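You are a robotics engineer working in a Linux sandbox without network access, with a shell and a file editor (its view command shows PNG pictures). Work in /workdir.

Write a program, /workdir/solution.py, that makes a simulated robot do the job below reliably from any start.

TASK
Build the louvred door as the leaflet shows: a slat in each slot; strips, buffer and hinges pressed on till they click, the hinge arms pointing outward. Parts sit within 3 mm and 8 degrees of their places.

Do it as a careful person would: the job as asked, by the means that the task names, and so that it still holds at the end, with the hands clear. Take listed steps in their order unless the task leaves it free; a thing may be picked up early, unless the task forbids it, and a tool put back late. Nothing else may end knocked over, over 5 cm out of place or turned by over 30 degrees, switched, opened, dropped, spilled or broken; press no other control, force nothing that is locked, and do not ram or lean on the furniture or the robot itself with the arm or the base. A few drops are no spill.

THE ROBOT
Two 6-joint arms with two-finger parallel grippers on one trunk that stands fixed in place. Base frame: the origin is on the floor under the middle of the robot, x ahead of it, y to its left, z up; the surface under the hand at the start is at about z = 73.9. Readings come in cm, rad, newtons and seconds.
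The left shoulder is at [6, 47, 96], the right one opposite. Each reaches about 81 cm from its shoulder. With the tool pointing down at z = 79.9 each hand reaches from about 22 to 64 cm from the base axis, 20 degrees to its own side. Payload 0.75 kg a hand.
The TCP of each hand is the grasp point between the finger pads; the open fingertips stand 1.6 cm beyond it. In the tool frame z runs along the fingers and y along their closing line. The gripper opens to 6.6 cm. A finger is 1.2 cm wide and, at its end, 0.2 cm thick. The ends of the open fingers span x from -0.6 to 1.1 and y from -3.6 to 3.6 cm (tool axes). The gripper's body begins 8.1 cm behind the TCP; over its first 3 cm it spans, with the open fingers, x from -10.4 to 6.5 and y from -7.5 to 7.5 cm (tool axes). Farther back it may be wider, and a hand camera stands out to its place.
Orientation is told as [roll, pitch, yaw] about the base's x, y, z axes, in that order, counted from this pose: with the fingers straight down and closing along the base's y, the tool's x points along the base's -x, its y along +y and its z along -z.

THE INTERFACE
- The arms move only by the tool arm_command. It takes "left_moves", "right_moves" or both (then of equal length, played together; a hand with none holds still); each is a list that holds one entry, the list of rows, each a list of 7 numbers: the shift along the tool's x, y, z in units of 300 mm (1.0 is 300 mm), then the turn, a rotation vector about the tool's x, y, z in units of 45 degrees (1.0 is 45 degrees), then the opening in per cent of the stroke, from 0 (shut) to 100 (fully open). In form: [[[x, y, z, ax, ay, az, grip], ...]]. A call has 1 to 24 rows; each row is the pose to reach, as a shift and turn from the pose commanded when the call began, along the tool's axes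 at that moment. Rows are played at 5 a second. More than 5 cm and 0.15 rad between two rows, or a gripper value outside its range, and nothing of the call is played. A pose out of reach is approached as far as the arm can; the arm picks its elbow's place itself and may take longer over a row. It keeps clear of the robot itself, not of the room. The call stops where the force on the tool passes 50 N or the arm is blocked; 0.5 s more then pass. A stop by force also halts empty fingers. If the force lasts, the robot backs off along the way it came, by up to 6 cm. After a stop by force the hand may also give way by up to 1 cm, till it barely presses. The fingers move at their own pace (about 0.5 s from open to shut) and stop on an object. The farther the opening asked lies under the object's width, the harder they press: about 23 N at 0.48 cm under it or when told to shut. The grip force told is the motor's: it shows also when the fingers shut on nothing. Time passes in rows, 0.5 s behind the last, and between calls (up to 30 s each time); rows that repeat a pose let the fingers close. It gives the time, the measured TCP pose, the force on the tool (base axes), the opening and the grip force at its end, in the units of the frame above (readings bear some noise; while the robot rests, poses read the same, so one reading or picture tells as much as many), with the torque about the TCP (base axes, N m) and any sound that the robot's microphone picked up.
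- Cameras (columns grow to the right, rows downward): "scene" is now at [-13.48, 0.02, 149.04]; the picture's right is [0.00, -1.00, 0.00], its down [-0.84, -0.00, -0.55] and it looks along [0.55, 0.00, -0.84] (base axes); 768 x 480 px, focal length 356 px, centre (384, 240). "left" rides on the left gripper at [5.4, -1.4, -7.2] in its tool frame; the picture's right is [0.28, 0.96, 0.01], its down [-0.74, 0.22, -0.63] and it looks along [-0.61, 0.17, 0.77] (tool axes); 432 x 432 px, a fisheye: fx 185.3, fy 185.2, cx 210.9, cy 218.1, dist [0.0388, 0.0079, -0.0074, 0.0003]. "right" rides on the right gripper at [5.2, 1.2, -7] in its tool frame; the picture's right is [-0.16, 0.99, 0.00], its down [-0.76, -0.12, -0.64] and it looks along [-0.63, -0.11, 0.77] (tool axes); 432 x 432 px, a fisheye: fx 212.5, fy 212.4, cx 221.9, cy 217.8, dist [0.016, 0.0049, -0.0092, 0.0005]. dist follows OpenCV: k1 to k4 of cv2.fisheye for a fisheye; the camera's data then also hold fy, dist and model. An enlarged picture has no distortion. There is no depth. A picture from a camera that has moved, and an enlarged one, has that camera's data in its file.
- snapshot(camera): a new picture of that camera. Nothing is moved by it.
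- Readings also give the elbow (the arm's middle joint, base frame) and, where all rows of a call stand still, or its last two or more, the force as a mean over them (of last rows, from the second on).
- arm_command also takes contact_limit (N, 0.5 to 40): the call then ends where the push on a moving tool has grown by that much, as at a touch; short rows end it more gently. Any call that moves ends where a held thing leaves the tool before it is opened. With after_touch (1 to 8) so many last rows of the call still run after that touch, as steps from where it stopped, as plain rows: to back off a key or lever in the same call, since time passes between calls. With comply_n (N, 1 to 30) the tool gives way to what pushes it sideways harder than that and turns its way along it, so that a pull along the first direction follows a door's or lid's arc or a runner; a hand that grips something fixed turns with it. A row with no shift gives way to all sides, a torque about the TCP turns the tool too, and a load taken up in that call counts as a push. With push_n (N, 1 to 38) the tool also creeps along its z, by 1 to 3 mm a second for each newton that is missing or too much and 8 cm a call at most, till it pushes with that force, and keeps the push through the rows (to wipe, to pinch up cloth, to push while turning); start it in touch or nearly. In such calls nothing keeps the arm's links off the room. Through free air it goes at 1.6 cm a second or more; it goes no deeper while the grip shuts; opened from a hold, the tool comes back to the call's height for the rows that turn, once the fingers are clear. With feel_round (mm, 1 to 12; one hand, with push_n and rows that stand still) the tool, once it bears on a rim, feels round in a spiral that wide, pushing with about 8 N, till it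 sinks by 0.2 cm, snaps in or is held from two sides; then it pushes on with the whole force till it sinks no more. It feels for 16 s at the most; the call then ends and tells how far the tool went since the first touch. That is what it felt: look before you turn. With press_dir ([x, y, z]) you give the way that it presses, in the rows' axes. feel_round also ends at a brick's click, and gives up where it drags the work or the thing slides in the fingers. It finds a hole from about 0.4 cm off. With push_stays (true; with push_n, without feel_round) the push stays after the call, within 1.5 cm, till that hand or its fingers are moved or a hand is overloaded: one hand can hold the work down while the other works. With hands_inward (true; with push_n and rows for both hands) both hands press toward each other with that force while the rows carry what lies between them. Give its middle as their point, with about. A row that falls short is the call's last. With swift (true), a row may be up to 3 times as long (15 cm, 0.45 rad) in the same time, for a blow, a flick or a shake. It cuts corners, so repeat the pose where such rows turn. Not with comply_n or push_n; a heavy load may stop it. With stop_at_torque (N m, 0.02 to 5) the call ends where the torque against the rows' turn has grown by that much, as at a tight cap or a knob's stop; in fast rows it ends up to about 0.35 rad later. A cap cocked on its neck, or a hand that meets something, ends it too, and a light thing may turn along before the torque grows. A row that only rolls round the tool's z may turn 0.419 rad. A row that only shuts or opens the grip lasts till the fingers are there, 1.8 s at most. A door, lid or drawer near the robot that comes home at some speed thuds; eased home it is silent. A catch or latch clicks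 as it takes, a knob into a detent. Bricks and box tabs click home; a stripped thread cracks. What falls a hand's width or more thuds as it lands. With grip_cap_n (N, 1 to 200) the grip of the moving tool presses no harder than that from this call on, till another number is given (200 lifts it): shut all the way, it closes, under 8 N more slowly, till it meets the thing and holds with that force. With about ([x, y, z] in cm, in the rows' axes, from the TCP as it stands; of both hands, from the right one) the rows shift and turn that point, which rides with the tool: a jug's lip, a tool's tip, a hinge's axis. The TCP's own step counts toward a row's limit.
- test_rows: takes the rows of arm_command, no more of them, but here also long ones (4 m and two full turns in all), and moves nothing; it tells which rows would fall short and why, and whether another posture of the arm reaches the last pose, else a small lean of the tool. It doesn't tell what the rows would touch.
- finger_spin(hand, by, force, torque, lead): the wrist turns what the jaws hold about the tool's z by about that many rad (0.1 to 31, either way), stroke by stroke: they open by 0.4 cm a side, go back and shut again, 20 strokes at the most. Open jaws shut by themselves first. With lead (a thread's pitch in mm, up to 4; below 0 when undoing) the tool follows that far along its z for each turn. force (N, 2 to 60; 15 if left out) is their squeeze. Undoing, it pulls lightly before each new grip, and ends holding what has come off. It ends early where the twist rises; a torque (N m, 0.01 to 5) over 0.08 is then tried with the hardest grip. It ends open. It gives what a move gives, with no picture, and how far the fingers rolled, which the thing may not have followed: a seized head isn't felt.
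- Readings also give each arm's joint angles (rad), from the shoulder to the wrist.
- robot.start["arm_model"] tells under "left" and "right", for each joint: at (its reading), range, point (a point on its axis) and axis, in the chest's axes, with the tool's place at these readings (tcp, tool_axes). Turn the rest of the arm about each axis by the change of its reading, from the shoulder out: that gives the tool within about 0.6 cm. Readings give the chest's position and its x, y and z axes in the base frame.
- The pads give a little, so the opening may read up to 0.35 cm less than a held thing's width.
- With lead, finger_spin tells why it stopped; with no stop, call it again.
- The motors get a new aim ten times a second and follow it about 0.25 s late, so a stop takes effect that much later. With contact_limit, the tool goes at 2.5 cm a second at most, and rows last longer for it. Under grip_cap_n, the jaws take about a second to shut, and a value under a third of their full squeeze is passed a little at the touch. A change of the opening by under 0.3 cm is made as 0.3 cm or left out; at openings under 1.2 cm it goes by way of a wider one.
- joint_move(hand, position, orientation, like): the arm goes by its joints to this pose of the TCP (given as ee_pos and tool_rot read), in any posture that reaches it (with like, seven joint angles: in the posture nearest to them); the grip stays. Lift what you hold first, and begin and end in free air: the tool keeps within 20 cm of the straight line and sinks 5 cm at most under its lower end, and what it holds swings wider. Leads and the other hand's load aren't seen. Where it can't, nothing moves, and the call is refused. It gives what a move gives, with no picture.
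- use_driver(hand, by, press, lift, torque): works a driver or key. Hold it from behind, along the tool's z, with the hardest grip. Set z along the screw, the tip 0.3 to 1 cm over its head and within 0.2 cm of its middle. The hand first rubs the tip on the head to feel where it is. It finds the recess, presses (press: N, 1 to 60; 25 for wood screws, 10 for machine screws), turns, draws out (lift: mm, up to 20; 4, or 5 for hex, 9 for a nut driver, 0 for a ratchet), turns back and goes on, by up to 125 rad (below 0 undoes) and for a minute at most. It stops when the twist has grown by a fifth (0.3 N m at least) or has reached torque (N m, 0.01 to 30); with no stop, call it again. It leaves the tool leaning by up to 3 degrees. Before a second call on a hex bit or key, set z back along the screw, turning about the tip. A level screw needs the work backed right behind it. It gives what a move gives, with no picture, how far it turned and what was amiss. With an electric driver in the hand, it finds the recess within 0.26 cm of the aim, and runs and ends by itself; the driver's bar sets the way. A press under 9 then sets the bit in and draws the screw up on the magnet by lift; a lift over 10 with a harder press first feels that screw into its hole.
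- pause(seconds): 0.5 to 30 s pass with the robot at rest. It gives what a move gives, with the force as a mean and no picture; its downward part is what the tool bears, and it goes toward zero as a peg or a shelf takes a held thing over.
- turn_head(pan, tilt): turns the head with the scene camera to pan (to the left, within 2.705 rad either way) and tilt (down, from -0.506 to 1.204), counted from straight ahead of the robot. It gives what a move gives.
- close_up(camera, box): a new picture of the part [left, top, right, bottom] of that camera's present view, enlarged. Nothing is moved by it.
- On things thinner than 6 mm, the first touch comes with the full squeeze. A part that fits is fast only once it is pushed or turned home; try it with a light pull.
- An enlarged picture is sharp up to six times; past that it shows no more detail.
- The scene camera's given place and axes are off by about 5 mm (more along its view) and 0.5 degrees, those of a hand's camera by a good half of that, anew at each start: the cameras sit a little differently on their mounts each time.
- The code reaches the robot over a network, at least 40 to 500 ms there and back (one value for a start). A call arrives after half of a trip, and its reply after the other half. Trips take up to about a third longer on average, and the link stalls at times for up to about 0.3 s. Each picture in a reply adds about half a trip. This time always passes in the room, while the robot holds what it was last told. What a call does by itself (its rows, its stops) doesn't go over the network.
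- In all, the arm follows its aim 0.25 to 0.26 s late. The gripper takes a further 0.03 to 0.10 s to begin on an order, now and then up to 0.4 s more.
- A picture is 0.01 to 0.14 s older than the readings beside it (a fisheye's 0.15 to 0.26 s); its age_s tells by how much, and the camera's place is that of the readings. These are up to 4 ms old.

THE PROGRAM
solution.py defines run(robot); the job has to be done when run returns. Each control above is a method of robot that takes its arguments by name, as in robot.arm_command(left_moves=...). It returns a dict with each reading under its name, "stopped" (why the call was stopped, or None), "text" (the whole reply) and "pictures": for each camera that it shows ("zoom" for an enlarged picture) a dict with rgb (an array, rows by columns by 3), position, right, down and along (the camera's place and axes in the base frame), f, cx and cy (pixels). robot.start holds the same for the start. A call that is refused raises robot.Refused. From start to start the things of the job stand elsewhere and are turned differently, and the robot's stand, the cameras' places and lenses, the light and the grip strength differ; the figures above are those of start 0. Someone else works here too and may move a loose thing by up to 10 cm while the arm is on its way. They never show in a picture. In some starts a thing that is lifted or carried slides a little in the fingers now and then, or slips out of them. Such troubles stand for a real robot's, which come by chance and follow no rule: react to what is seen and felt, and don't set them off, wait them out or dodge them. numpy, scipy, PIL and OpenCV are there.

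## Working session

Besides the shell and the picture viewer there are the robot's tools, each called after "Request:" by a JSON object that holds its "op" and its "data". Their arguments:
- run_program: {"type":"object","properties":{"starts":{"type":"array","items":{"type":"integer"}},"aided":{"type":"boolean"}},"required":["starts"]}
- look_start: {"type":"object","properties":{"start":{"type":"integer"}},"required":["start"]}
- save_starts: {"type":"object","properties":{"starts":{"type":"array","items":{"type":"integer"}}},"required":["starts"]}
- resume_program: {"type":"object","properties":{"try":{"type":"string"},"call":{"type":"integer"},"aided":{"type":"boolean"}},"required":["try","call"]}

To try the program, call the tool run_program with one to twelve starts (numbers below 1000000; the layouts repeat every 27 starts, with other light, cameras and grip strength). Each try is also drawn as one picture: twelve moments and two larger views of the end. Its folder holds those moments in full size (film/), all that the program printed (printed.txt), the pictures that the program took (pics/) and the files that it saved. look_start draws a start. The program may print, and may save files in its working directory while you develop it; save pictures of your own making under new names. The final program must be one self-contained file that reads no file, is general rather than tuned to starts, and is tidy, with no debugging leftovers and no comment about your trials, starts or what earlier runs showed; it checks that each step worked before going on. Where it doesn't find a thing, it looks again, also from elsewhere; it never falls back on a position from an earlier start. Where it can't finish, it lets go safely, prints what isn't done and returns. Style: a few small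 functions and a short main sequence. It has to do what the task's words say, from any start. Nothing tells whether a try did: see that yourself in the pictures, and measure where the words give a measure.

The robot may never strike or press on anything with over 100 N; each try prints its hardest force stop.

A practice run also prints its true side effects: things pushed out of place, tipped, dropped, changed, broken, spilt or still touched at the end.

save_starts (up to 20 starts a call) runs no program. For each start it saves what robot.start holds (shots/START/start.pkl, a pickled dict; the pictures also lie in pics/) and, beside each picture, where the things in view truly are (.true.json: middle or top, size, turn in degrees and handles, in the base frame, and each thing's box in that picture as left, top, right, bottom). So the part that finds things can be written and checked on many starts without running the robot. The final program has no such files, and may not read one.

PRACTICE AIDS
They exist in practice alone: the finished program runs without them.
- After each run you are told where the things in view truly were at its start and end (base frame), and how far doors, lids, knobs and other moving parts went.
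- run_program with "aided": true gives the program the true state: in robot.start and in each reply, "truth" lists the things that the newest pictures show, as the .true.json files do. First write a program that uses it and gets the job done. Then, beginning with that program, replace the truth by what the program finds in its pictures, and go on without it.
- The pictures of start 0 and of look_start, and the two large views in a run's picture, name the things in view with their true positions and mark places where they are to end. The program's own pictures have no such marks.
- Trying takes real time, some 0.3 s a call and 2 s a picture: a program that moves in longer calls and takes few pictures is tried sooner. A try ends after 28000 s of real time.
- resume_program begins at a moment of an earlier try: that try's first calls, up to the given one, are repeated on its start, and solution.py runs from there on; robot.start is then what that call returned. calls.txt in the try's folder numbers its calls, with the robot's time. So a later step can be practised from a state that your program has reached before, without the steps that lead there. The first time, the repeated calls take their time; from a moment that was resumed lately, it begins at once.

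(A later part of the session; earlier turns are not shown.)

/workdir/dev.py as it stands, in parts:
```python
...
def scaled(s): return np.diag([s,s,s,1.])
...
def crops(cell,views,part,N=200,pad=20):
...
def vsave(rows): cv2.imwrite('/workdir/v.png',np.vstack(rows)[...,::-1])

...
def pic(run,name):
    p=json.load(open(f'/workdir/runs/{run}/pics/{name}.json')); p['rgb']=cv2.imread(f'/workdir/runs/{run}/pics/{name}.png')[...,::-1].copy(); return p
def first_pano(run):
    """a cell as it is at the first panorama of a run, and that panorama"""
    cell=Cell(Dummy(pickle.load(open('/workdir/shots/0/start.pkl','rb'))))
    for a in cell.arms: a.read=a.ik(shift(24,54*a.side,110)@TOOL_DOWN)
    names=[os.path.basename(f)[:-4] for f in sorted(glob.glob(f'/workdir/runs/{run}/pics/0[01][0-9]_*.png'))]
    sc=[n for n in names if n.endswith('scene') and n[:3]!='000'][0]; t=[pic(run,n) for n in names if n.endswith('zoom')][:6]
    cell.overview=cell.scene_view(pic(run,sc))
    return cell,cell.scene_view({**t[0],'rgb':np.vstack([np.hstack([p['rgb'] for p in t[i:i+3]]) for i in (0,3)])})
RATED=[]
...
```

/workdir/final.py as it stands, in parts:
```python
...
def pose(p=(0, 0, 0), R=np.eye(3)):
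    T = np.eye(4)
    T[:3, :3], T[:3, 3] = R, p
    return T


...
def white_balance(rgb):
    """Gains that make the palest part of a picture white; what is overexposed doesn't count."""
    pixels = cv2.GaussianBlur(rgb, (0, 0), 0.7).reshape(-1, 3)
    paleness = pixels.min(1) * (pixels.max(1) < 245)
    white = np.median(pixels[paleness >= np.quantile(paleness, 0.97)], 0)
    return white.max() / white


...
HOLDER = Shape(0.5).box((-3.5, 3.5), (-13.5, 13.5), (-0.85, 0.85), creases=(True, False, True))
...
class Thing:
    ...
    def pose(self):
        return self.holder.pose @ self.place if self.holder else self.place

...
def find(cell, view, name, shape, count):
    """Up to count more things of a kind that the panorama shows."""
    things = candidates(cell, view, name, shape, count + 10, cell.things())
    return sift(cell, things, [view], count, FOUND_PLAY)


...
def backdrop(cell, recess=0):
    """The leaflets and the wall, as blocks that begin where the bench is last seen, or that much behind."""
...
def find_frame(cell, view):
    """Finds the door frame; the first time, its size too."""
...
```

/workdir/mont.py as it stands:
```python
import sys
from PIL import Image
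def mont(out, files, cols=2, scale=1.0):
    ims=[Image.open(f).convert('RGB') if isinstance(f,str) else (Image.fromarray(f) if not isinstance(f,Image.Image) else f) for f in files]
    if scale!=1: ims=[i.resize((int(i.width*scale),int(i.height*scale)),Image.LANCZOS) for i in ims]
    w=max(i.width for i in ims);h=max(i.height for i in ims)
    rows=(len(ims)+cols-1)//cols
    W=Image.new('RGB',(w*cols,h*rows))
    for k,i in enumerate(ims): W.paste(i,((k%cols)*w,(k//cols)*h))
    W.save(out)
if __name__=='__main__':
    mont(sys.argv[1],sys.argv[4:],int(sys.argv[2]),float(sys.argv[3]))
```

View /workdir/a.png

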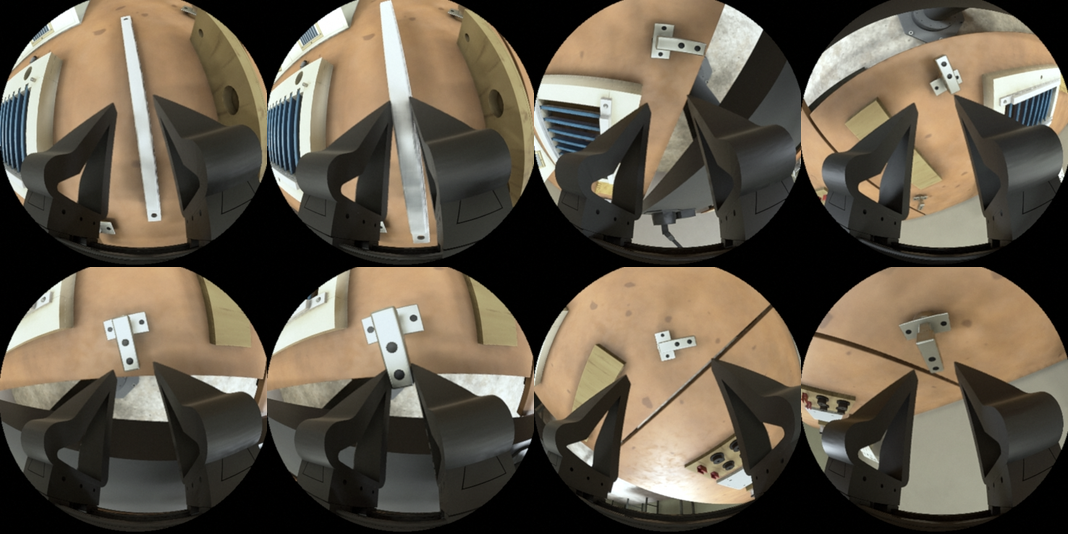

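```bash
cd /workdir && P=runs/035_start145/pics && ls $P | grep png | sort -n | head -60 | tr '\n' ' '; echo; ls $P | grep scene.png | tr '\n' ' '; python mont.py a.png 3 0.6 $P/834_zoom.png $P/845_left.png $P/847_right.png $P/848_zoom.png $P/864_left.png $P/866_right.png; cat t56.py; cat dev.py
```

```text
000_left.png 000_right.png 000_scene.png 005_scene.png 006_zoom.png 007_zoom.png 008_zoom.png 009_zoom.png 010_zoom.png 011_zoom.png 012_zoom.png 017_left.png 020_left.png 024_left.png 028_left.png 032_left.png 036_left.png 041_right.png 044_right.png 048_right.png 052_right.png 056_right.png 059_right.png 064_zoom.png 065_scene.png 066_zoom.png 067_zoom.png 068_zoom.png 069_zoom.png 070_zoom.png 071_zoom.png 076_left.png 077_zoom.png 087_left.png 088_zoom.png 097_left.png 099_right.png 100_zoom.png 110_left.png 112_right.png 113_zoom.png 124_left.png 126_right.png 127_zoom.png 132_left.png 134_right.png 135_zoom.png 143_left.png 145_right.png 146_zoom.png 152_left.png 154_right.png 155_zoom.png 162_left.png 163_zoom.png 172_left.png 173_zoom.png 180_left.png 182_right.png 183_zoom.png 
000_scene.png 005_scene.png 065_scene.png 1091_scene.png """offline survey on pano/*.pkl: least true score and best false score of each kind: t56.py half [regex]"""
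from dev import *
import dev,re
runs=[f for f in sorted(glob.glob('pano/*.pkl')) if len(sys.argv)<3 or re.search(sys.argv[2],f)]
dev.log=lambda *a:None; dev.show_things=lambda *a:None
for f in runs[int(sys.argv[1])::2]:
    cell,v=pickle.load(open(f,'rb')); v.bench=cell.overview.bench
    old=cell.parts+[f for f in cell.fixtures if f.name=='holder']; cell.parts=[]; cell.fixtures=[]
    R=RATED; R.clear(); dev.look_over=lambda c:v
    try: survey(cell)
    except Failed as e: print(f,e); continue
    out=[]
    for name in ('strip','hinge','buffer'):
        same=lambda a,b,d=1.2:a.name==b.name==name and size(a.skin.mean(0)-b.skin.mean(0))<d
        new=[p for p in cell.parts if p.name==name]
        tr=[max([s for s,t in R if same(t,o)],default=0) for o in new]
        fl=max([s for s,t in R if t.name==name and not any(same(t,o,3.5) for o in new)],default=0)
        got=sum(any(same(p,o) for p in new) for o in old); n=sum(o.name==name for o in old)
        out.append('%s %s/%d%s'%(name[0],','.join('%d'%(100*t) for t in tr),100*fl,'' if got==n else ' !%d/%d'%(got,n)))
    print(f[5:8]+f[-6:-4],*out,flush=True)
import sys,pickle,time,glob,json,os
os.environ['OPENBLAS_NUM_THREADS']='1'
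sys.path.insert(0,'/workdir')
for _f in sorted(glob.glob('/workdir/src/*.py')): exec(compile(open(_f).read(),_f,'exec'))
from mont import mont
np.set_printoptions(precision=3,suppress=True,linewidth=170)
def draw(view,scene,k=2,crop=None,pad=25,cols=((255,0,0),(0,255,0),(255,0,255),(0,255,255),(255,255,0))):
    im=cv2.resize(view.rgb,None,fx=k,fy=k,interpolation=cv2.INTER_CUBIC); box=None
    for j,(sh,T) in enumerate(scene):
        if not len(sh.samples): continue
        P,al,_=view.edges(sh,T,scene)
        if not len(P): continue
        uv,n=view.place(T,P,al)
        for p in (uv+.5)*k-.5: cv2.circle(im,(int(p[0]*16),int(p[1]*16)),12,cols[j%5],-1,cv2.LINE_AA,4)
        if crop==j: box=(np.r_[uv.min(0)-pad,uv.max(0)+pad].clip(0)*k).astype(int)
    return im if box is None else im[box[1]:box[3],box[0]:box[2]]
def scaled(s): return np.diag([s,s,s,1.])
def rectify(view,T,xs,ys,res=40,grid=1.0):
    gx,gy=np.meshgrid(np.arange(xs[0],xs[1],1/res),np.arange(ys[1],ys[0],-1/res))
    im=view.read(view.rgb,view.project(apply(T,np.dstack([gx,gy,0*gx])))).copy()
    if grid:
        for x in np.arange(np.ceil(xs[0]),xs[1],grid):
            u=int(round((x-xs[0])*res)); cv2.putText(im,'%g'%x,(u-5,12),0,.38,(255,0,0),1)
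            for y in np.arange(np.ceil(ys[0]),ys[1],grid):
                v=int(round((ys[1]-y)*res)); cv2.drawMarker(im,(u,v),(255,0,0),cv2.MARKER_CROSS,4)
                if x==np.ceil(xs[0]): cv2.putText(im,'%g'%y,(0,v-2),0,.38,(255,0,0),1)
    return im
def data(s): return pickle.load(open(glob.glob(f'/workdir/runs/00[789]_start{s}/data.pkl')[0],'rb'))
def true_scale(D):
    t=[t for t in D['truth'] if t['name']=='door frame'][0]; return (t['size'][0]+t['size'][1])/57.6,t['foot_top_z'][0]
LIMIT=[2600]; LOG=[sys.stdout]; CALLS=[0]
def log(*a): print('%4d'%CALLS[0],*[round(float(v),2) if isinstance(v,(float,np.floating)) else v for v in a],flush=True,file=LOG[0])
_n=[0]
def show(fit,tag,k=2):
    ims=[draw(v,sc,k if v.dist is not None else 1.8) for v,sc in zip(fit.views,fit.scenes(fit.x))]
    _n[0]+=1; h=max(i.shape[0] for i in ims)
    cv2.imwrite(f'f{CALLS[0]:04d}_{tag}.jpg',np.hstack([np.pad(i,((0,h-i.shape[0]),(0,0),(0,0))) for i in ims])[...,::-1])
def truth_of(tr,name): return [t for t in tr if t['name']==name]
def _gs(v): return {k:x for k,x in v.__dict__.items() if k not in('tone','door','paints','segments','_distances','distances')}
def _ss(v,d): v.__dict__.update(d,door=np.zeros(d['size'][::-1],bool),_distances=None,tone=cv2.GaussianBlur(np.log(d['rgb'].astype(np.float32)+40),(0,0),.8))
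View.__getstate__,View.__setstate__=_gs,_ss
Controls.__getstate__=lambda c:dict(clicked=False,gains=getattr(c,"gains",dict.fromkeys(("scene","left","right"),1.)))
def save_cell(cell,name): pickle.dump(cell,open(name,'wb'))
def load_cell(robot,name):
    cell=pickle.load(open(name,'rb')); cell.robot.robot=robot
    return cell
KEEP={'bad','about'}
def keep(cell,tag,*a): cell.truth=getattr(getattr(cell.robot,'robot',None),'scene_truth',None); tag in KEEP and save_cell((cell,*a),f'k{CALLS[0]:04d}_{tag}.pkl')
def tally(fit):
    L=fit.labels
    return ' | '.join(' '.join('%d/%d'%(fit.hits[m].sum(),m.sum()) for i in range(len(fit.views)) for m in [(L[:,0]==i)&(L[:,1]==j)])+' w%d'%(100*fit.worst_match(j)) for j in np.unique(L[:,1]))
def aided_start(robot):
    cell=Cell(robot)
    for arm in cell.arms: park(cell,arm)
    robot.turn_head(pan=0,tilt=0.88)
    r=robot.snapshot(camera='scene'); cell.overview=View(r['pictures']['scene']); cell.truth=r['truth']
    t=truth_of(r['truth'],'door frame')[0]; k=cell.scale=(t['size'][0]+t['size'][1])/57.6
    log('true',t,k)
    cell.frame=Thing('frame',FRAME.scaled(k),shift(*t['centre'][:2],t['foot_top_z'][0]+3.4*k)@turn(Z*t['yaw']*DEG))
    cell.fixtures.append(Thing(Shape(1).box((66,80),(-30,30),(74,102)),pose()))
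    calibrate(cell); cell.fixtures.pop()
    return cell
def truth_parts(cell,tr):
    k=cell.scale; K=cell.kinds; out=[]
    sl=np.array([t['centre'] for t in truth_of(tr,'louvre slat')]); rack=truth_of(tr,'slat rack') or [dict(yaw=np.arctan2(*(sl[-1]-sl[0])[1::-1])/DEG)]
    for t in tr:
        C=pose(t['centre']);Yw=turn(Z*t['yaw']*DEG)
        if t['name']=='louvre slat': out.append(Thing(K['slat'].shape,C@turn(Z*rack[0]['yaw']*DEG),K['slat']))
        if t['name']=='cover strip': out.append(Thing(K['strip'].shape,C@Yw@turn(Z*np.pi/2)@shift(z=-.8*k),K['strip']))
        if t['name']=='door hinge': out.append(Thing(K['hinge'].shape,C@Yw@turn(-X*min(t['tilt'],38)*DEG)@shift(0,-1.73*k,-.88*k),K['hinge']))
        if t['name']=='door buffer': out.append(Thing(K['buffer'].shape,C@Yw@turn(X*np.pi/2)@shift(z=-.35*k),K['buffer']))
        if t['name'] in('hinge holder','slat rack'):
            a,b,c=np.array(t['size'])/2
            if t['tilt'] in range(45,135): a,c=c,a
            cell.fixtures.append(Thing(Shape().box((-a,a),(-b,b),(-c,c)),C@Yw))
    return out
class Dummy:
    def __init__(s,start): s.start=start
def offline_cell(s):
    cell=Cell(Dummy(pickle.load(open(f'/workdir/shots/{s}/start.pkl','rb'))))
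    tr=json.load(open(glob.glob(f'/workdir/shots/{s}/pics/*scene.true.json')[0]))['things']
    t=truth_of(tr,'door frame')[0]; k=cell.scale=(t['size'][0]+t['size'][1])/57.6; cell.table=t['foot_top_z'][0]
    cell.frame=Thing('frame',FRAME.scaled(k),shift(*t['centre'][:2],t['foot_top_z'][0]+3.4*k)@turn(Z*t['yaw']*DEG))
    for a in cell.arms: a.read=a.ik(shift(24,54*a.side,110)@TOOL_DOWN)
    cell.kinds=kinds_of_kit(k); cell.parts=truth_parts(cell,tr); cell.truth=tr
    return cell
def gname(kind,j):
    g=kind.grasps[0,j]; p=apply(g,PINCH); z=g[:3,2]
    return 'w%.1f at %s z%s x%s'%(kind.widths[j],p.round(1),z.round(1),g[:3,0].round(1))
TRACE=[]
def trace(arm):
    r=arm.reply; n=arm.name
    TRACE.append((n,arm.command.copy(),arm.read.copy(),r.get(n+'_mean force',r[n+'_contact_force']),r[n+'_moment'],r['clock']))
    extra=[l for l in r['text'].split('\n') if not l.startswith(('left_','right_','left joints','right joints','clock','chest','head','stops so far'))]
    if extra: log('   TEXT',extra,[k for k in r if not k.startswith(('left','right','st','text','c','head','truth','pic'))])
def force(arm): return np.array(arm.reply.get(arm.name+'_mean force',arm.reply[arm.name+'_contact_force']))
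def true_in_frame(cell,name):
    tr=cell.robot.snapshot(camera='scene')['truth']; t=truth_of(tr,'door frame')[0]; k=cell.scale
    F=shift(*t['centre'][:2],t['foot_top_z'][0]+3.4*k)@turn(Z*t['yaw']*DEG)
    log('TRUE frame',t['centre'],t['yaw'],[(p.round(1).tolist(),u['tilt']) for u in truth_of(tr,name) for p in [apply(inv(F),np.array(u['centre']))/k] if abs(p[0])<17 and abs(p[1])<13])
class Fake:
    """offline robot: zooms are put together from stored pictures"""
    def __init__(s,D,pics=None):
        s.D=D; s.start=D['start']; s.n=0
        s.pics=pics if pics is not None else D['tiles']+[p[1] if isinstance(p,tuple) else p for p in D['parts']]
    def snapshot(s,camera): return {'pictures':{'scene':s.D['scene']}}
    def close_up(s,camera,box):
        s.n+=1; p=dict(s.D['scene']); k=768/(box[2]-box[0])
        p.update(f=p['f']*k,cx=(p['cx']-box[0])*k,cy=(p['cy']-box[1])*k)
        u,v=np.meshgrid(np.arange(768)+.5,np.arange(480)+.5); x,y=(u-p['cx'])/p['f'],(v-p['cy'])/p['f']; out=None
        for q in [s.D['scene']]+sorted(s.pics,key=lambda q:q['f']):
            U,V=(x*q['f']+q['cx']-.5).astype(np.float32),(y*q['f']+q['cy']-.5).astype(np.float32); h,w=q['rgb'].shape[:2]
            a=(np.minimum(np.minimum(U,w-1-U),np.minimum(V,h-1-V))/12).clip(0,1)[...,None]
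            if out is not None and not a.any(): continue
            src=q['rgb'] if q['f']<1.3*p['f'] else cv2.GaussianBlur(q['rgb'],(0,0),.4*q['f']/p['f'])
            im=cv2.remap(src,U,V,cv2.INTER_CUBIC,borderMode=cv2.BORDER_REPLICATE).astype(np.float32)
            out=im if out is None else out*(1-a)+im*a
        p['rgb']=out.astype(np.uint8); return {'pictures':{'zoom':p}}
TN=dict(frame='door frame',racked='louvre slat',slat='louvre slat',strip='cover strip',hinge='door hinge',buffer='door buffer',holder='hinge holder')
def fake_cell(s):
    D=data(s); cell=Cell(Fake(D)); cell.truth=D['truth']
    for a in cell.arms: a.read=a.ik(shift(24,54*a.side,110)@TOOL_DOWN)
    o=cell.overview=View(D['scene']); k,z=cell.scale,cell.table=true_scale(D); t=truth_of(D['truth'],'door frame')[0]
    F=shift(*t['centre'][:2],z+3.4*k)@turn(Z*t['yaw']*DEG); cell.frame=Thing('frame',FRAME.scaled(k),F); v=cell.zoom(apply(F,FRAME.skin*1.2))
    fix=lambda x:o.told@untwist(x)@inv(o.told)
    f=Fit([v],lambda x:[[(cell.frame.shape,inv(fix(x)@v.told)@F)]],SCENE_CAMERA_ERROR).search().refine()
    cell.camera_fix=fix(f.x); o.eye=cell.camera_fix@o.told
    return cell

def show_things(cell,views,tag,things=None):
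    views=views if isinstance(views,list) else [views]; ims=[]
    for v in views:
        ims.append(draw(v,[(t.shape if things is None or t in things else t.bulk,inv(v.eye)@t.pose) for t in cell.things()],1 if v.size[0]>800 else 2 if v.dist is not None else 1.8))
    _n[0]+=1; h=max(i.shape[0] for i in ims)
    cv2.imwrite(f'f{CALLS[0]:04d}_{tag}.jpg',np.hstack([np.pad(i,((0,h-i.shape[0]),(0,0),(0,0))) for i in ims])[...,::-1])
def failed(cell,e):
    log('FAILED',e); str(e)!='dropped' and print(CALLS[0],'F',str(e)[4:44])
    if cell.robot.robot.truth: log('   truth',[(t['name'][-6:],t['centre'],t['yaw'],t['tilt']) for t in cell.robot.robot.truth if t['name'] in TN.values()])
class Counting:
    def __init__(s,robot): s.r=robot; s.start=robot.start; s.Refused=robot.Refused; s.truth=s.scene_truth=s.pending=None
    def __getattr__(s,n):
        def call(**k):
            if CALLS[0]==LIMIT[0]: LIMIT[0]=0; raise Lost('too many calls')
            CALLS[0]+=1; r=getattr(s.r,n)(**k)
            if r.get('truth') and r.get('pictures'): s.truth=r['truth']
            if r.get('truth') and k=={'camera':'scene'}: s.scene_truth=r['truth']; s.pending and log('   NOW',[(t['centre'],t['yaw'],t['tilt']) for t in r['truth'] if t['name']==TN[s.pending] and not (s.pending=='slat' and t['tilt'] in (54,55,56,89,90,91,124,125,126))]); s.pending=None
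            return r
        return call
def checkpoint(cell,name): save_cell(cell,f'cell{CALLS[0]}.pkl'); log('=====',name,len(cell.held_by(cell.frame)))
def dev_run(robot,resume=None,call=0,count=13):
    robot=Counting(robot); LOG[0]=open('log.txt','w'); t=time.time(); CALLS[0]=call
    if not resume: run(robot)
    else:
        cell=load_cell(robot,f'/workdir/runs/{resume}/cell{call}.pkl'); cell.mishaps=0
        try:
            for name,seat in seats(cell.scale)[len(cell.held_by(cell.frame)):][:count]: mount(cell,name,seat)
        except Lost as e: print('LOST',e); log('LOST',e)
        clear_hands(cell); report(cell)
    print('real %d cpu %d'%(time.time()-t,time.process_time()))
def crops(cell,views,part,N=200,pad=20):
    row=[]
    for v in views:
        uv=v.pixels(part.skin); c=(uv.min(0)+uv.max(0))/2; h=np.ptp(uv,axis=0).max()/2*1.25+pad; k=N/(2*h)
        M=np.array([[k,0,N/2-k*c[0]],[0,k,N/2-k*c[1]]]); im=cv2.warpAffine(v.rgb,M,(N,N),flags=cv2.INTER_CUBIC); im2=im.copy()
        sc=[(t.shape,inv(v.eye)@t.pose) for t in cell.things()+[part]]+[(s,inv(v.eye)@T) for s,T in v.bodies]
        P,al,_=v.edges(part.shape,inv(v.eye)@part.pose,sc)
        if len(P):
            for p in v.place(inv(v.eye)@part.pose,P,al)[0]@M[:,:2].T+M[:,2]: cv2.circle(im2,(int(p[0]*16),int(p[1]*16)),8,(255,0,0),-1,cv2.LINE_AA,4)
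        row+=[im,im2]
    return np.hstack(row+[np.zeros_like(im)]*(6-len(row)))
def vsave(rows): cv2.imwrite('/workdir/v.png',np.vstack(rows)[...,::-1])

def with_drops(robot,which=None):
    """opens the fingers once for some of the seats, on a random move"""
    rng=np.random.default_rng(int(abs(sum(robot.start['left_ee_pos'])*1e4))+SEED[0]); play=Arm.play; cells=[]; cp=checkpoint
    plan={i:int(rng.choice([0,0,1,1,2,3])) for i in (which or [rng.integers(0,4),rng.integers(4,8),rng.integers(8,10),rng.integers(10,12),12])}
    def check(cell,name): cells[:]=[cell]; cp(cell,name)
    def dropping(arm,path,pace=1.0,free=True):
        cell=cells and cells[0]; held=cell and cell.held_by(arm); i=cell and len(cell.held_by(cell.frame))
        if held and i in plan:
            plan[i]-=1
            if plan[i]<0:
                del plan[i]; u=rng.uniform(.3,1)*len(path); k=int(u); P=[arm.q]+list(path)
                play(arm,P[1:k+1]+[P[k]+(u-k)*(P[k+1]-P[k])],pace); log('DROP',held[0].name,held[0].pose[:3,3]); print(CALLS[0],'DROP',held[0].name,held[0].pose[:3,3].round())
                arm.grip(min(arm.width+1.5,STROKE)); arm.grip(0); cell.robot.robot.pending=held[0].name; raise Failed('dropped')
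        play(arm,path,pace,free)
    Arm.play=dropping; globals()['checkpoint']=check
SEED=[0]

def with_near_drops(robot):
    """tries has_landed on empty seats, and opens the fingers near some seats"""
    rng=np.random.default_rng(int(abs(sum(robot.start['left_ee_pos'])*1e4))+SEED[0]); play=Arm.play; cells=[]; cp=checkpoint
    plan={i:int(rng.integers(0,5)) for i in [rng.integers(0,4),rng.integers(4,8),rng.integers(8,10),rng.integers(10,12),12]}
    def check(cell,name):
        cells[:]=[cell]; cp(cell,name); i=len(cell.held_by(cell.frame)); seat=seats(cell.scale)[i][1]
        if i in (0,4,7,8,9,10,12):
            cell.mishaps=1; r=has_landed(cell,Thing(name,cell.kinds[name].shape,cell.frame.pose@seat),seat); log('EMPTY',name,r); r and print('FALSE LANDED',name); park(cell,*cell.arms)
    def dropping(arm,path,pace=1.0,free=True):
        cell=cells and cells[0]; held=cell and cell.held_by(arm); i=cell and len(cell.held_by(cell.frame))
        if held and i in plan and size((held[0].pose-cell.frame.pose@seats(cell.scale)[i][1])[:3,3])<7.5:
            plan[i]-=1
            if plan[i]<0:
                del plan[i]; log('DROP',held[0].name,held[0].pose[:3,3]); print(CALLS[0],'DROP',held[0].name)
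                arm.grip(min(arm.width+1.,STROKE)); arm.grip(0); cell.robot.robot.pending=held[0].name; raise Failed('dropped')
        play(arm,path,pace,free)
    Arm.play=dropping; globals()['checkpoint']=check

def pic(run,name):
    p=json.load(open(f'/workdir/runs/{run}/pics/{name}.json')); p['rgb']=cv2.imread(f'/workdir/runs/{run}/pics/{name}.png')[...,::-1].copy(); return p
def first_pano(run):
    """a cell as it is at the first panorama of a run, and that panorama"""
    cell=Cell(Dummy(pickle.load(open('/workdir/shots/0/start.pkl','rb'))))
    for a in cell.arms: a.read=a.ik(shift(24,54*a.side,110)@TOOL_DOWN)
    names=[os.path.basename(f)[:-4] for f in sorted(glob.glob(f'/workdir/runs/{run}/pics/0[01][0-9]_*.png'))]
    sc=[n for n in names if n.endswith('scene') and n[:3]!='000'][0]; t=[pic(run,n) for n in names if n.endswith('zoom')][:6]
    cell.overview=cell.scene_view(pic(run,sc))
    return cell,cell.scene_view({**t[0],'rgb':np.vstack([np.hstack([p['rgb'] for p in t[i:i+3]]) for i in (0,3)])})
RATED=[]
def trace_rated(rated): RATED.extend(rated); del RATED[:-400]
```

View /workdir/a.png

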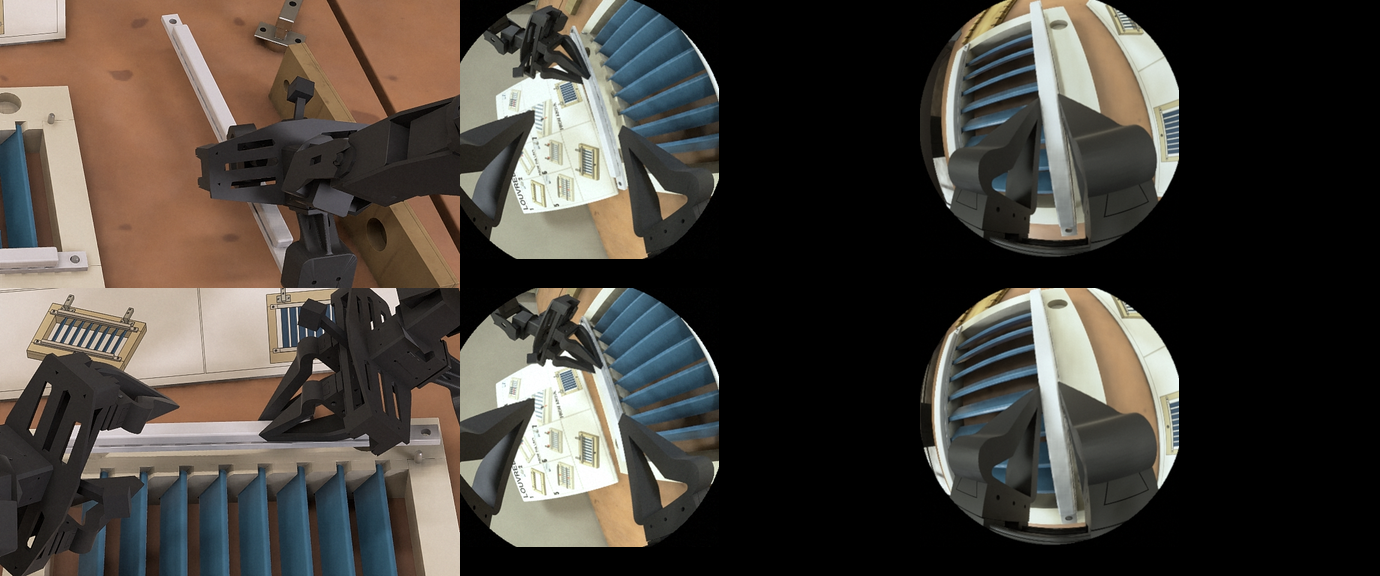

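```bash
cd /workdir && cat > t64.py <<'E'
"""offline: holder in the first panorama of runs"""
from dev import *
import dev
for run in sys.argv[1:]:
    cell,v=first_pano(run)
    g=white_balance(pic(run,'000_scene')['rgb'])
    find_frame(cell,v); cell.fixtures=backdrop(cell); RATED.clear()
    f=find(cell,v,'holder',HOLDER.scaled(cell.scale),1)
    for s,t in sorted(RATED,key=lambda p:-p[0])[:4]: print(round(s,2),t.pose[:3,3],t.pose[2,:3])
    vsave([crops(cell,[v],t,300)[:,:600] for s,t in sorted(RATED,key=lambda p:-p[0])[:1]])
E
python t64.py 035_start145; P=runs/035_start145; python mont.py a.png 3 0.55 $P/pics/876_zoom.png $P/film/09_1285s.png v.png; grep -h "find holder" runs/03[34]*/log.txt runs/028*/log.txt | cut -c1-90 | head -50
```

```text
   0 frame [0.35, 0.36, 0.37, 0.39, 0.73, 0.93] 1.04 [42.629  1.687 77.555  0.     0.    -1.528]
   0 find holder 1 ['45', '43', '39', '37']
0.45 [ 27.111 -34.876  74.776] [ 0.04  -0.01   0.999]
0.44 [ 52.521 -46.097  74.787] [0.044 0.007 0.999]
0.4 [ 27.59  -40.061  74.788] [ 0.043 -0.003  0.999]
0.38 [ 55.136 -45.549  74.789] [0.044 0.005 0.999]
  60 find holder 1 ['*84', '66', '62', '60'] [ 41.8 -47.9  75. ]
 670 find holder 1 ['*84', '64', '61', '61'] [ 41.8 -47.9  75. ]
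  57 find holder 1 ['*78', '67', '63', '62'] [ 40.5 -34.1  75.5]
 589 find holder 1 ['*79', '69', '64', '63'] [ 40.5 -34.1  75.5]
  59 find holder 1 ['*81', '63', '62', '61'] [ 44.4 -37.8  74.9]
 117 find holder 1 ['*80', '58', '56', '54'] [ 44.4 -37.8  74.9]
 588 find holder 1 ['*80', '57', '55', '53'] [ 44.4 -37.8  74.9]
 889 find holder 1 ['*67', '58', '56', '55'] [ 43.6 -37.8  74.9]
  58 find holder 1 ['*82', '65', '61', '60'] [ 42.  -47.8  75. ]
 711 find holder 1 ['*81', '65', '60', '60'] [ 41.9 -47.8  75. ]
  59 find holder 1 ['*73', '69', '66', '66'] [ 29.5 -37.1  75.6]
1100 find holder 1 ['*72', '68', '66', '66'] [ 29.5 -37.1  75.6]
  59 find holder 1 ['*77', '66', '62', '60'] [ 48.2 -42.2  75.1]
 901 find holder 1 ['*77', '65', '60', '58'] [ 48.  -42.2  75.1]
 929 find holder 1 ['*77', '64', '60', '58'] [ 48.  -42.2  75.1]
  58 find holder 1 ['*79', '60', '59', '58'] [ 43.8 -39.5  78. ]
 726 find holder 1 ['*80', '61', '59', '58'] [ 43.8 -39.5  78. ]
  58 find holder 1 ['*76', '68', '60', '59'] [ 52.3 -33.6  75. ]
 552 find holder 1 ['*76', '68', '59', '59'] [ 52.3 -33.6  75. ]
 665 find holder 1 ['*77', '68', '60', '57'] [ 52.3 -33.6  75. ]
 821 find holder 1 ['*77', '68', '60', '57'] [ 52.3 -33.6  75. ]
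 905 find holder 1 ['*77', '69', '59', '57'] [ 52.3 -33.6  75. ]
  59 find holder 1 ['*80', '60', '59', '57'] [ 43.3 -33.8  73.9]
 792 find holder 1 ['*80', '61', '59', '57'] [ 43.3 -33.8  73.9]
 838 find holder 1 ['*80', '57', '55', '53'] [ 43.3 -33.8  73.9]
 904 find holder 1 ['*80', '58', '56', '53'] [ 43.3 -33.8  73.9]
  59 find holder 1 ['*81', '62', '61', '61'] [ 38.6 -31.7  74.4]
 789 find holder 1 ['*82', '67', '61', '60'] [ 38.6 -31.8  74.4]
  58 find holder 1 ['*78', '59', '57', '54'] [ 42.3 -34.8  74.9]
  59 find holder 1 ['*79', '61', '55', '55'] [ 47.2 -37.   75.9]
 967 find holder 1 ['*76', '60', '59', '58'] [ 47.2 -37.   75.9]
  59 find holder 1 ['*76', '61', '56', '52'] [ 47.1 -36.   75.7]
  59 find holder 1 ['*81', '65', '61', '56'] [ 47.9 -42.   75.3]
 877 find holder 1 ['*78', '66', '59', '58'] [ 47.9 -42.   75.3]
  58 find holder 1 ['*72', '59', '54', '53'] [ 37.  -31.5  75.6]
 643 find holder 1 ['*72', '57', '54', '54'] [ 37.  -31.5  75.6]
  57 find holder 1 ['*71', '59', '57', '55'] [ 39.4 -32.7  74.2]
 911 find holder 1 ['*77', '62', '57', '43'] [ 39.4 -32.7  74.2]
  57 find holder 1 ['*79', '67', '63', '58'] [ 52.3 -33.6  75.1]
 577 find holder 1 ['*79', '68', '63', '60'] [ 52.3 -33.6  75.1]
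  59 find holder 1 ['*77', '60', '57', '56'] [ 43.3 -33.8  73.9]
  59 find holder 1 ['*75', '56', '54', '50'] [ 44.3 -25.6  74.6]
 618 find holder 1 ['*70', '56', '53', '48'] [ 44.1 -25.7  74.6]
 681 find holder 1 ['*76', '56', '53', '47'] [ 44.3 -25.6  74.6]
 722 find holder 1 ['*72', '56', '53', '47'] [ 44.4 -25.6  74.6]
 753 find holder 1 ['*73', '56', '54', '50'] [ 44.3 -25.6  74.6]
 774 find holder 1 ['*72', '56', '55', '50'] [ 44.4 -25.6  74.6]
 797 find holder 1 ['*73', '55', '54', '45'] [ 44.4 -25.6  74.6]
 805 find holder 1 ['*71', '55', '53', '47'] [ 44.4 -25.6  74.6]
 827 find holder 1 ['*72', '56', '54', '50'] [ 44.4 -25.6  74.6]
```

View /workdir/a.png

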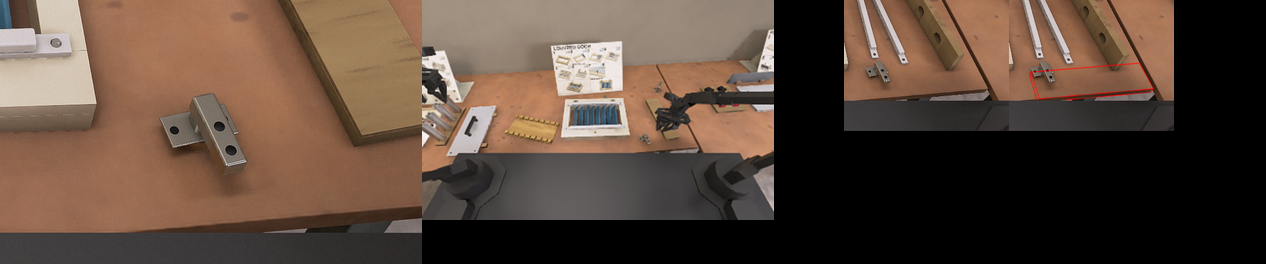

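```bash
cd /workdir && cat src/b_vision.py
```

```text
# ---------------------------------------------------------------- edge models

NO_EDGES = (None, None, None)


class Shape:
    """Sample points on the edges of a thing, and the convex solids that it fills.

    A sample holds its place, the edge's direction, the normals of the two faces that meet
    there, the radius that the edge is rounded by, and whether it shows inside the outline too.
    Its dots are places that show darker than its paint.
    """

    def __init__(self, step=0.3, short_step=None):
        self.step, self.short_step, self.samples, self.solids, self.hulls = step, short_step, np.zeros((0, 14)), [], []
        self.skin, self.dots = np.zeros((0, 3)), np.zeros((0, 3))

    def line(self, a, b, n1, n2, radius=0.0, crease=True):
        a, b = np.asarray(a, float), np.asarray(b, float)
        count = max(1, round(size(b - a) / (self.short_step if self.short_step and size(b - a) < 4 else self.step)))
        places = a + np.outer((np.arange(count) + 0.5) / count, b - a)
        rest = np.tile(np.r_[unit(b - a), n1, n2, radius, crease], (count, 1))
        self.samples = np.r_[self.samples, np.c_[places, rest]]

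    def outline(self, points, normal=Z):
        """Lines drawn on a face."""
            self.line(a, b, normal, normal)

    def dot(self, x, y, z, radius):
        """A black disc on a top face."""
        self.outline(ring(x, y, z, radius, 14, closed=True))
        self.dots = np.r_[self.dots, [(x, y, z)]]

    def solid(self, foot, top, radius=0.0):
        """The convex solid between two rings; its skin is a sparse set of points along its edges."""
        self.solids.append(np.unique(ConvexHull(np.r_[foot, top]).equations.round(3), axis=0) - [0, 0, 0, radius])
        middle = (foot + top).mean(0) / 2
        foot, top = (r + radius * np.sign(r - middle) for r in (foot[::len(foot) // 8 + 1], top[::len(top) // 8 + 1]))
        edges = zip(np.r_[foot, foot, top], np.r_[np.roll(foot, 1, 0), top, np.roll(top, 1, 0)])
        self.hulls.append(np.concatenate([np.linspace(a, b, int(size(b - a) / (5 * self.step)) + 1, False) for a, b in edges]))
        self.skin = np.unique(np.r_[self.skin, self.hulls[-1]], axis=0)
        return self

    def prism(self, foot, top, radius=0.0, creases=NO_EDGES):
        """A solid with its edges; creases: for foot, sides and top (None: no edges)."""
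        both = np.r_[foot, top]
        self.solid(foot, top, radius)
        up = unit(np.cross(top[1] - top[0], top[2] - top[1]))
        up = up * np.sign(up @ (top[0] - foot[0]))
        sides = unit(np.cross(np.roll(foot, -1, 0) - foot, top - foot))
        sides *= np.sign(np.sum(sides * (foot - both.mean(0)), 1))[:, None]
        for i in range(len(foot)):
            edges = ((foot[i - 1], foot[i], -up), (foot[i], top[i], sides[i]), (top[i - 1], top[i], up))
            for (a, b, normal), crease in zip(edges, creases):
                if crease is not None:
                    self.line(a, b, normal, sides[i - 1], radius, crease)

    def box(self, xs, ys, zs, radius=0.0, creases=NO_EDGES):
        xs, ys, zs = ((lo + radius, hi - radius) for lo, hi in (xs, ys, zs))
        self.prism(rectangle(xs, ys, zs[0]), rectangle(xs, ys, zs[1]), radius, creases)
        return self

    def scaled(self, k, edges=True):
        s = Shape()
        s.samples = self.samples[:None if edges else 0] * np.r_[k, k, k, np.ones(9), k, 1]
        s.solids = [planes * [1, 1, 1, k] for planes in self.solids]
        s.skin, s.dots, s.hulls = self.skin * k, self.dots * k, [hull * k for hull in self.hulls]
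        return s


def rectangle(xs, ys, z):
    return np.array([(xs[0], ys[0], z), (xs[1], ys[0], z), (xs[1], ys[1], z), (xs[0], ys[1], z)], float)


def ring(x, y, z, radius, count=20, closed=False):
    a = np.arange(count + closed) * 2 * np.pi / count
    return np.c_[np.cos(a), np.sin(a), 0 * a] * radius / np.cos(np.pi / count) + [x, y, z]


def hidden(points, scene):
    """Which points (camera frame) lie behind one of the scene's (shape, pose in the camera frame)."""
    out = np.zeros(len(points), bool)
    end = 1 - 0.25 / np.linalg.norm(points, axis=1)
    for shape, T in scene:
        back = inv(T)
        rays = points @ back[:3, :3].T
        for planes in shape.solids:
            rate = rays @ planes[:, :3].T + 1e-9
            at = -(planes @ back[:, 3] + 0.03) / rate
            enter = np.where(rate < 0, at, 0).max(1)
            out |= (enter > 0) & (enter < np.minimum(np.where(rate > 0, at, 1).min(1), end))
    return out


def clearance(shape, points):
    """How far the nearest of the points (or of each set of them) lies outside a shape."""
    flat = np.c_[points.reshape(-1, 3), np.ones(points.size // 3)].T.astype(np.float32, order="C")
    least = np.min([(planes.astype(np.float32) @ flat).max(0) for planes in shape.solids], 0)
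    return least.reshape(points.shape[:-1]).min(-1)


def gap(a, b, T):
    """The room between shapes a and b, where b lies at T (or at each of many T) in a's frame."""
    return np.minimum(clearance(a, apply(T, b.skin)), clearance(b, apply(inv(T), a.skin)))


# ---------------------------------------------------------------- pictures

def white_balance(rgb):
    """Gains that make the palest part of a picture white; what is overexposed doesn't count."""
    pixels = cv2.GaussianBlur(rgb, (0, 0), 0.7).reshape(-1, 3)
    paleness = pixels.min(1) * (pixels.max(1) < 245)
    white = np.median(pixels[paleness >= np.quantile(paleness, 0.97)], 0)
    return white.max() / white


def hue(tone):
    return tone - tone.mean(-1, keepdims=True)


class View:
    """A picture, its camera's true pose (eye), the arm that it rides on, and the arms' bodies at that time."""

    def __init__(self, picture):
        self.rgb = picture["rgb"]
        self.told = pose(picture["position"], Rotation.from_matrix(
            np.c_[picture["right"], picture["down"], picture["along"]]).as_matrix())
        self.eye, self.arm, self.bodies = self.told, None, []
        self.f = np.array([picture["f"], picture.get("fy", picture["f"])])
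        self.centre = np.array([picture["cx"], picture["cy"]]) - 0.5
        self.dist = picture.get("dist")
        self.size = np.array(self.rgb.shape[1::-1])
        self.tone = cv2.GaussianBlur(np.log(self.rgb.astype(np.float32) + 40), (0, 0), 0.8)
        self.door = np.zeros(self.size[::-1], bool)

    def project(self, P):
        if self.dist is None:
            return P[..., :2] / P[..., 2:].clip(1e-3) * self.f + self.centre
        r = np.linalg.norm(P[..., :2], axis=-1, keepdims=True) + 1e-9
        a = np.arctan2(r, P[..., 2:]).clip(0, 1.4)
        return P[..., :2] / r * a * np.polyval(np.r_[self.dist[::-1], 1], a * a) * self.f + self.centre

    def rays(self, uv):
        """Directions in the base frame."""
        xy = (uv - self.centre) / self.f
        r = size(xy)[..., None] + 1e-9
        angles = np.linspace(0, 1.4, 200)
        a = np.arctan(r) if self.dist is None else np.interp(r, angles * np.polyval(np.r_[self.dist[::-1], 1], angles ** 2), angles)
        return np.concatenate([xy / r * np.sin(a), np.cos(a)], -1) @ self.eye[:3, :3].T

    def ground(self, uv, height):
        """Where the pixels' rays come down to a height."""
        rays = self.rays(uv)
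        return self.eye[:3, 3] + rays * ((height - self.eye[2, 3]) / rays[..., 2].clip(None, -0.05))[..., None]

    def pixels(self, points):
        return self.project(apply(inv(self.eye), points))

    def at(self, image, uv):
        ij = np.round(uv).astype(int).clip(0, self.size - 1)
        return image[ij[..., 1], ij[..., 0]]

    def covered(self, scene, spare=3):
        """Which pixels a scene of (shape, pose) covers, with some to spare."""
        mask = np.zeros(self.size[::-1], np.uint8)
        for P in (apply(inv(self.eye) @ T, hull) for shape, T in scene for hull in shape.hulls):
            P = P[unit(P)[:, 2] > 0.2]
            if len(P):
                cv2.fillConvexPoly(mask, cv2.convexHull(self.project(P).round().astype(np.int32)), 1)
        return cv2.dilate(mask, np.ones((3, 3)), iterations=spare) > 0

    def bench(self):
        """The tone of the bench, which is what shows warmest."""
        tones = self.tone[::4, ::4]
        cool = tones[..., 2] - tones[..., 0]
        return np.median(tones[cool <= np.quantile(cool, 0.3)], 0)

    def paints(self):
        """How well each pixel suits each paint (0 to 1)."""
        def ramp(v, lo, hi):
            return ((v - lo) / (hi - lo)).clip(0, 1).astype(np.float16)

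        cool = self.tone[..., 2] - self.tone[..., 0]
        pale, light = size(hue(self.tone - self.bench)) / size(hue(self.bench)), self.tone[..., 2] - self.bench[2]
        blue = ramp(cool, 0.15, 0.3)
        shade = cv2.dilate(self.tone[..., 2] * (blue > 0.5), np.ones((21, 21))) - self.tone[..., 2]
        warm = size(hue(self.tone)) / size(hue(self.bench)) * (cool < 0)
        cream = ramp(pale, 0.22, 0.42) * ramp(light, 0.15, 0.35) * (1 - blue)
        return {"blue": blue, "lit blue": blue * ramp(shade, 0.35, 0.15), "wood": ramp(warm, 0.3, 0.5),
                "cream": cream, "white": np.maximum(cream, ramp(pale, 0.4, 0.65) * ramp(light, -0.45, -0.15) * (1 - blue)),
                "grey": ramp(pale, 0.55, 0.8) * (1 - blue), "steel": ramp(pale, -0.2, 0.3) * (1 - blue)}

    def segments(self):
        """Straight edges, as pairs of pixels."""
        channels = (110 * (self.tone.mean(2) - 3.6), 128 + 120 * (self.tone[..., 2] - self.tone[..., 0]))
        found = [cv2.createLineSegmentDetector(quant=1.0).detect(c.clip(0, 255).astype(np.uint8))[0] for c in channels]
        return np.concatenate([np.zeros((0, 2, 2))] + [f.reshape(-1, 2, 2) for f in found if f is not None])

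    def shows(self, uv, margin=6):
        inside = np.all((uv > margin) & (uv < self.size - 1 - margin), axis=-1)
        if self.dist is None:
            return inside
        return inside & (np.linalg.norm(uv - self.centre, axis=-1) < self.size[0] / 2 - margin)

    def read(self, image, uv):
        uv = uv.astype(np.float32)
        return cv2.remap(image, uv[..., 0], uv[..., 1], cv2.INTER_LINEAR, borderMode=cv2.BORDER_REPLICATE)

    def distances(self):
        """For each of eight directions, the pixels from everywhere to the nearest edge that runs about that way."""
        gx, gy = (cv2.Sobel(self.tone, cv2.CV_32F, *d, scale=125).astype(np.int16) for d in ((1, 0), (0, 1)))
        edges = np.nonzero(cv2.Canny(gx, gy, 14, 28, L2gradient=True))
        way = np.angle(np.sum((gx[edges] + 1j * gy[edges]) ** 2, 1))
        maps = np.ones((8, *self.size[::-1]), np.float16)
        for k, plain in enumerate(maps):
            plain[edges] = np.cos(way - k * np.pi / 4) <= 0.72
            plain[:] = cv2.distanceTransform(plain.astype(np.uint8), cv2.DIST_L2, 3).clip(0, 100)
        return maps

    def edge_distance(self, uv, normals):
        way = np.round(np.arctan2(normals[..., 1], normals[..., 0]) * 8 / np.pi).astype(int) % 8
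        ij = np.round(uv).astype(int).clip(0, self.size - 1)
        return self.distances[way, ij[..., 1], ij[..., 0]].astype(np.float32)

    def edge_offset(self, uv, normals, reach):
        """Pixels along each normal to the likeliest edge, and how clear that edge is (0 to 1)."""
        steps = np.arange(-np.ceil(reach) - 2, np.ceil(reach) + 3)
        lines = uv[:, None] + steps[:, None] * normals[:, None]
        along = normals[:, None, ::-1] * [1, -1]
        tones = sum(self.read(self.tone, lines + k * along) for k in (-1.5, 0, 1.5)) / 3
        g = np.sqrt(np.mean((tones[:, 2:] - tones[:, :-2]) ** 2, 2)) / 2
        a, b, c = g[:, :-2], g[:, 1:-1], g[:, 2:]
        offsets = steps[2:-2] + (c - a) / (2 * (2 * b - a - c).clip(1e-6))
        clear = ((b > a) & (b >= c)) * ((b - 0.006) / (b + 0.015)).clip(0)
        best = np.arange(len(uv)), np.argmax(clear * np.exp(-(steps[2:-2] / reach) ** 2), 1)
        return offsets[best].clip(-99, 99), clear[best]

    def edges(self, shape, T, scene=()):
        """The edges seen of a shape at T in the camera frame: places, directions, and which are outline."""
        P, along, n1, n2, radius, crease = np.split(shape.samples, [3, 6, 9, 12, 13], 1)
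        eye = unit(inv(T)[:3, 3] - P)
        f1, f2 = np.sum(n1 * eye, 1), np.sum(n2 * eye, 1)
        rim = f1 * f2 < 0
        along = np.where(np.sum(np.cross(eye, along) * (n1 + n2), 1, keepdims=True) < 0, -along, along)
        P = P + radius * unit(np.where(rim[:, None], np.cross(eye, along), n1 + n2))
        seen = rim | ((np.minimum(f1, f2) > 0) & (np.maximum(f1, f2) > 0.15) & (crease[:, 0] > 0))
        seen &= self.shows(self.project(apply(T, P))) & (np.abs(np.sum(along * eye, 1)) < 0.96)
        seen[seen] = ~hidden(apply(T, P[seen]), scene or [(shape, T)])
        return P[seen], along[seen], rim[seen]

    def place(self, T, P, along):
        """Pixels and pixel normals of edge samples."""
        uv = self.project(apply(T, P))
        return uv, unit(self.project(apply(T, P + 0.01 * along)) - uv)[:, ::-1] * [1, -1]


class Fit:
    """Fits numbers x to pictures; they are expected at zero, within sigma or with that covariance.

    scenes(x) gives for each view a list of (shape, pose in the camera frame).
    """

    def __init__(self, views, scenes, sigma):
        self.views, self.scenes = views, scenes
        self.root = np.diag(sigma) if np.ndim(sigma) == 1 else np.linalg.cholesky(sigma)
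        self.z = np.zeros(len(sigma))

    @property
    def x(self):
        return self.root @ self.z

    def linearise(self):
        """For each shape seen: its samples' labels, the view, pixels, normals, and how the pixels move per sigma."""
        nudged = [self.scenes(self.x + 1e-3 * step) for step in self.root.T]
        for i, (view, scene) in enumerate(zip(self.views, self.scenes(self.x))):
            for j, (shape, T) in enumerate(scene):
                P, along, _ = view.edges(shape, T, scene) if len(shape.samples) else ([], [], [])
                if len(P):
                    uv, normals = view.place(T, P, along)
                    moved = view.project(np.array([apply(other[i][j][1], P) for other in nudged]))
                    yield np.outer(np.ones(len(P)), [i, j, 0]) + np.outer(along[:, 1] ** 2 > 0.9, Z), view, uv, normals, (moved - uv) * 1e3

    def search(self, rounds=7, count=1200):
        """A coarse random search that narrows down on the best match."""
        terms = [(view, uv[::k], normals[::k], slope[:, ::k])
                 for _, view, uv, normals, slope in self.linearise() for k in [len(uv) // 120 + 1]]
        if not terms:
            return self
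        slopes = np.concatenate([term[3] for term in terms], 1).reshape(len(self.z), -1)
        ways, gains, _ = np.linalg.svd(slopes, full_matrices=False)
        ways = ways[:, gains > min(8, gains[0] / 2)]
        tries = 1.2 * RANDOM.standard_normal((count, ways.shape[1])) @ ways.T
        for tolerance in np.geomspace(5, 1.5, rounds):
            score = -0.5 * np.sum((tries + self.z) ** 2, 1)
            for view, uv, normals, slope in terms:
                d = view.edge_distance(uv + np.tensordot(tries, slope, 1), normals)
                score += np.sum(1 / (1 + (d / tolerance) ** 2), 1)
            elite = tries[np.argsort(-score)[:count // 20]]
            a, b, c = elite[RANDOM.integers(len(elite), size=(3, count))]
            tries = np.r_[elite, a + (b - c) * RANDOM.uniform(0.1, 0.6, (count, 1))]
        self.z = self.z + elite[0]
        return self

    def refine(self, reaches=(5, 3, 2, 1.5)):
        """Least squares on the nearest edges; then hits tells how well each sample is borne out."""
        for reach in reaches:
            terms = [(labels, np.einsum("knd,nd->nk", slope, normals), *view.edge_offset(uv, normals, reach))
                     for labels, view, uv, normals, slope in self.linearise()]
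            step = np.zeros(len(self.z))
            for tolerance in reach * np.array([1, 0.7, 0.5, 0.35, 0.35]):
                H, g = np.eye(len(step)), -self.z
                for _, J, offset, clear in terms:
                    w = clear / (1 + ((offset - J @ step) / tolerance) ** 2) / (0.5 + tolerance) ** 2
                    H, g = H + (J.T * w) @ J, g + (J.T * w) @ offset
                step = np.linalg.solve(H, g)
            self.z = self.z + step
        self.spread = self.root @ inv(H) @ self.root.T
        self.labels = np.concatenate([np.zeros((0, 3))] + [term[0] for term in terms])
        self.hits = np.concatenate([[]] + [(clear > 0.15) * np.exp(-((offset - J @ step) / 1.2) ** 2)
                                           for _, J, offset, clear in terms])
        self.score = self.hits.sum() - self.z @ self.z
        return self

    def match(self, index):
        """The share of a shape's visible edges that the pictures bear out."""
        hits = self.hits[self.labels[:, 1] == index]
        return hits.sum() / (len(hits) + 3)

    def worst_match(self, index):
        """The same for the view, or the direction (lengthwise or not), that bears it out least."""
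        views, shapes, lengthwise = self.labels.T
        groups = [views == i for i in range(len(self.views))] + [lengthwise == i for i in (0, 1)]
        return min((hits.sum() + 7) / (len(hits) + 10) for hits in (self.hits[group & (shapes == index)] for group in groups))
```

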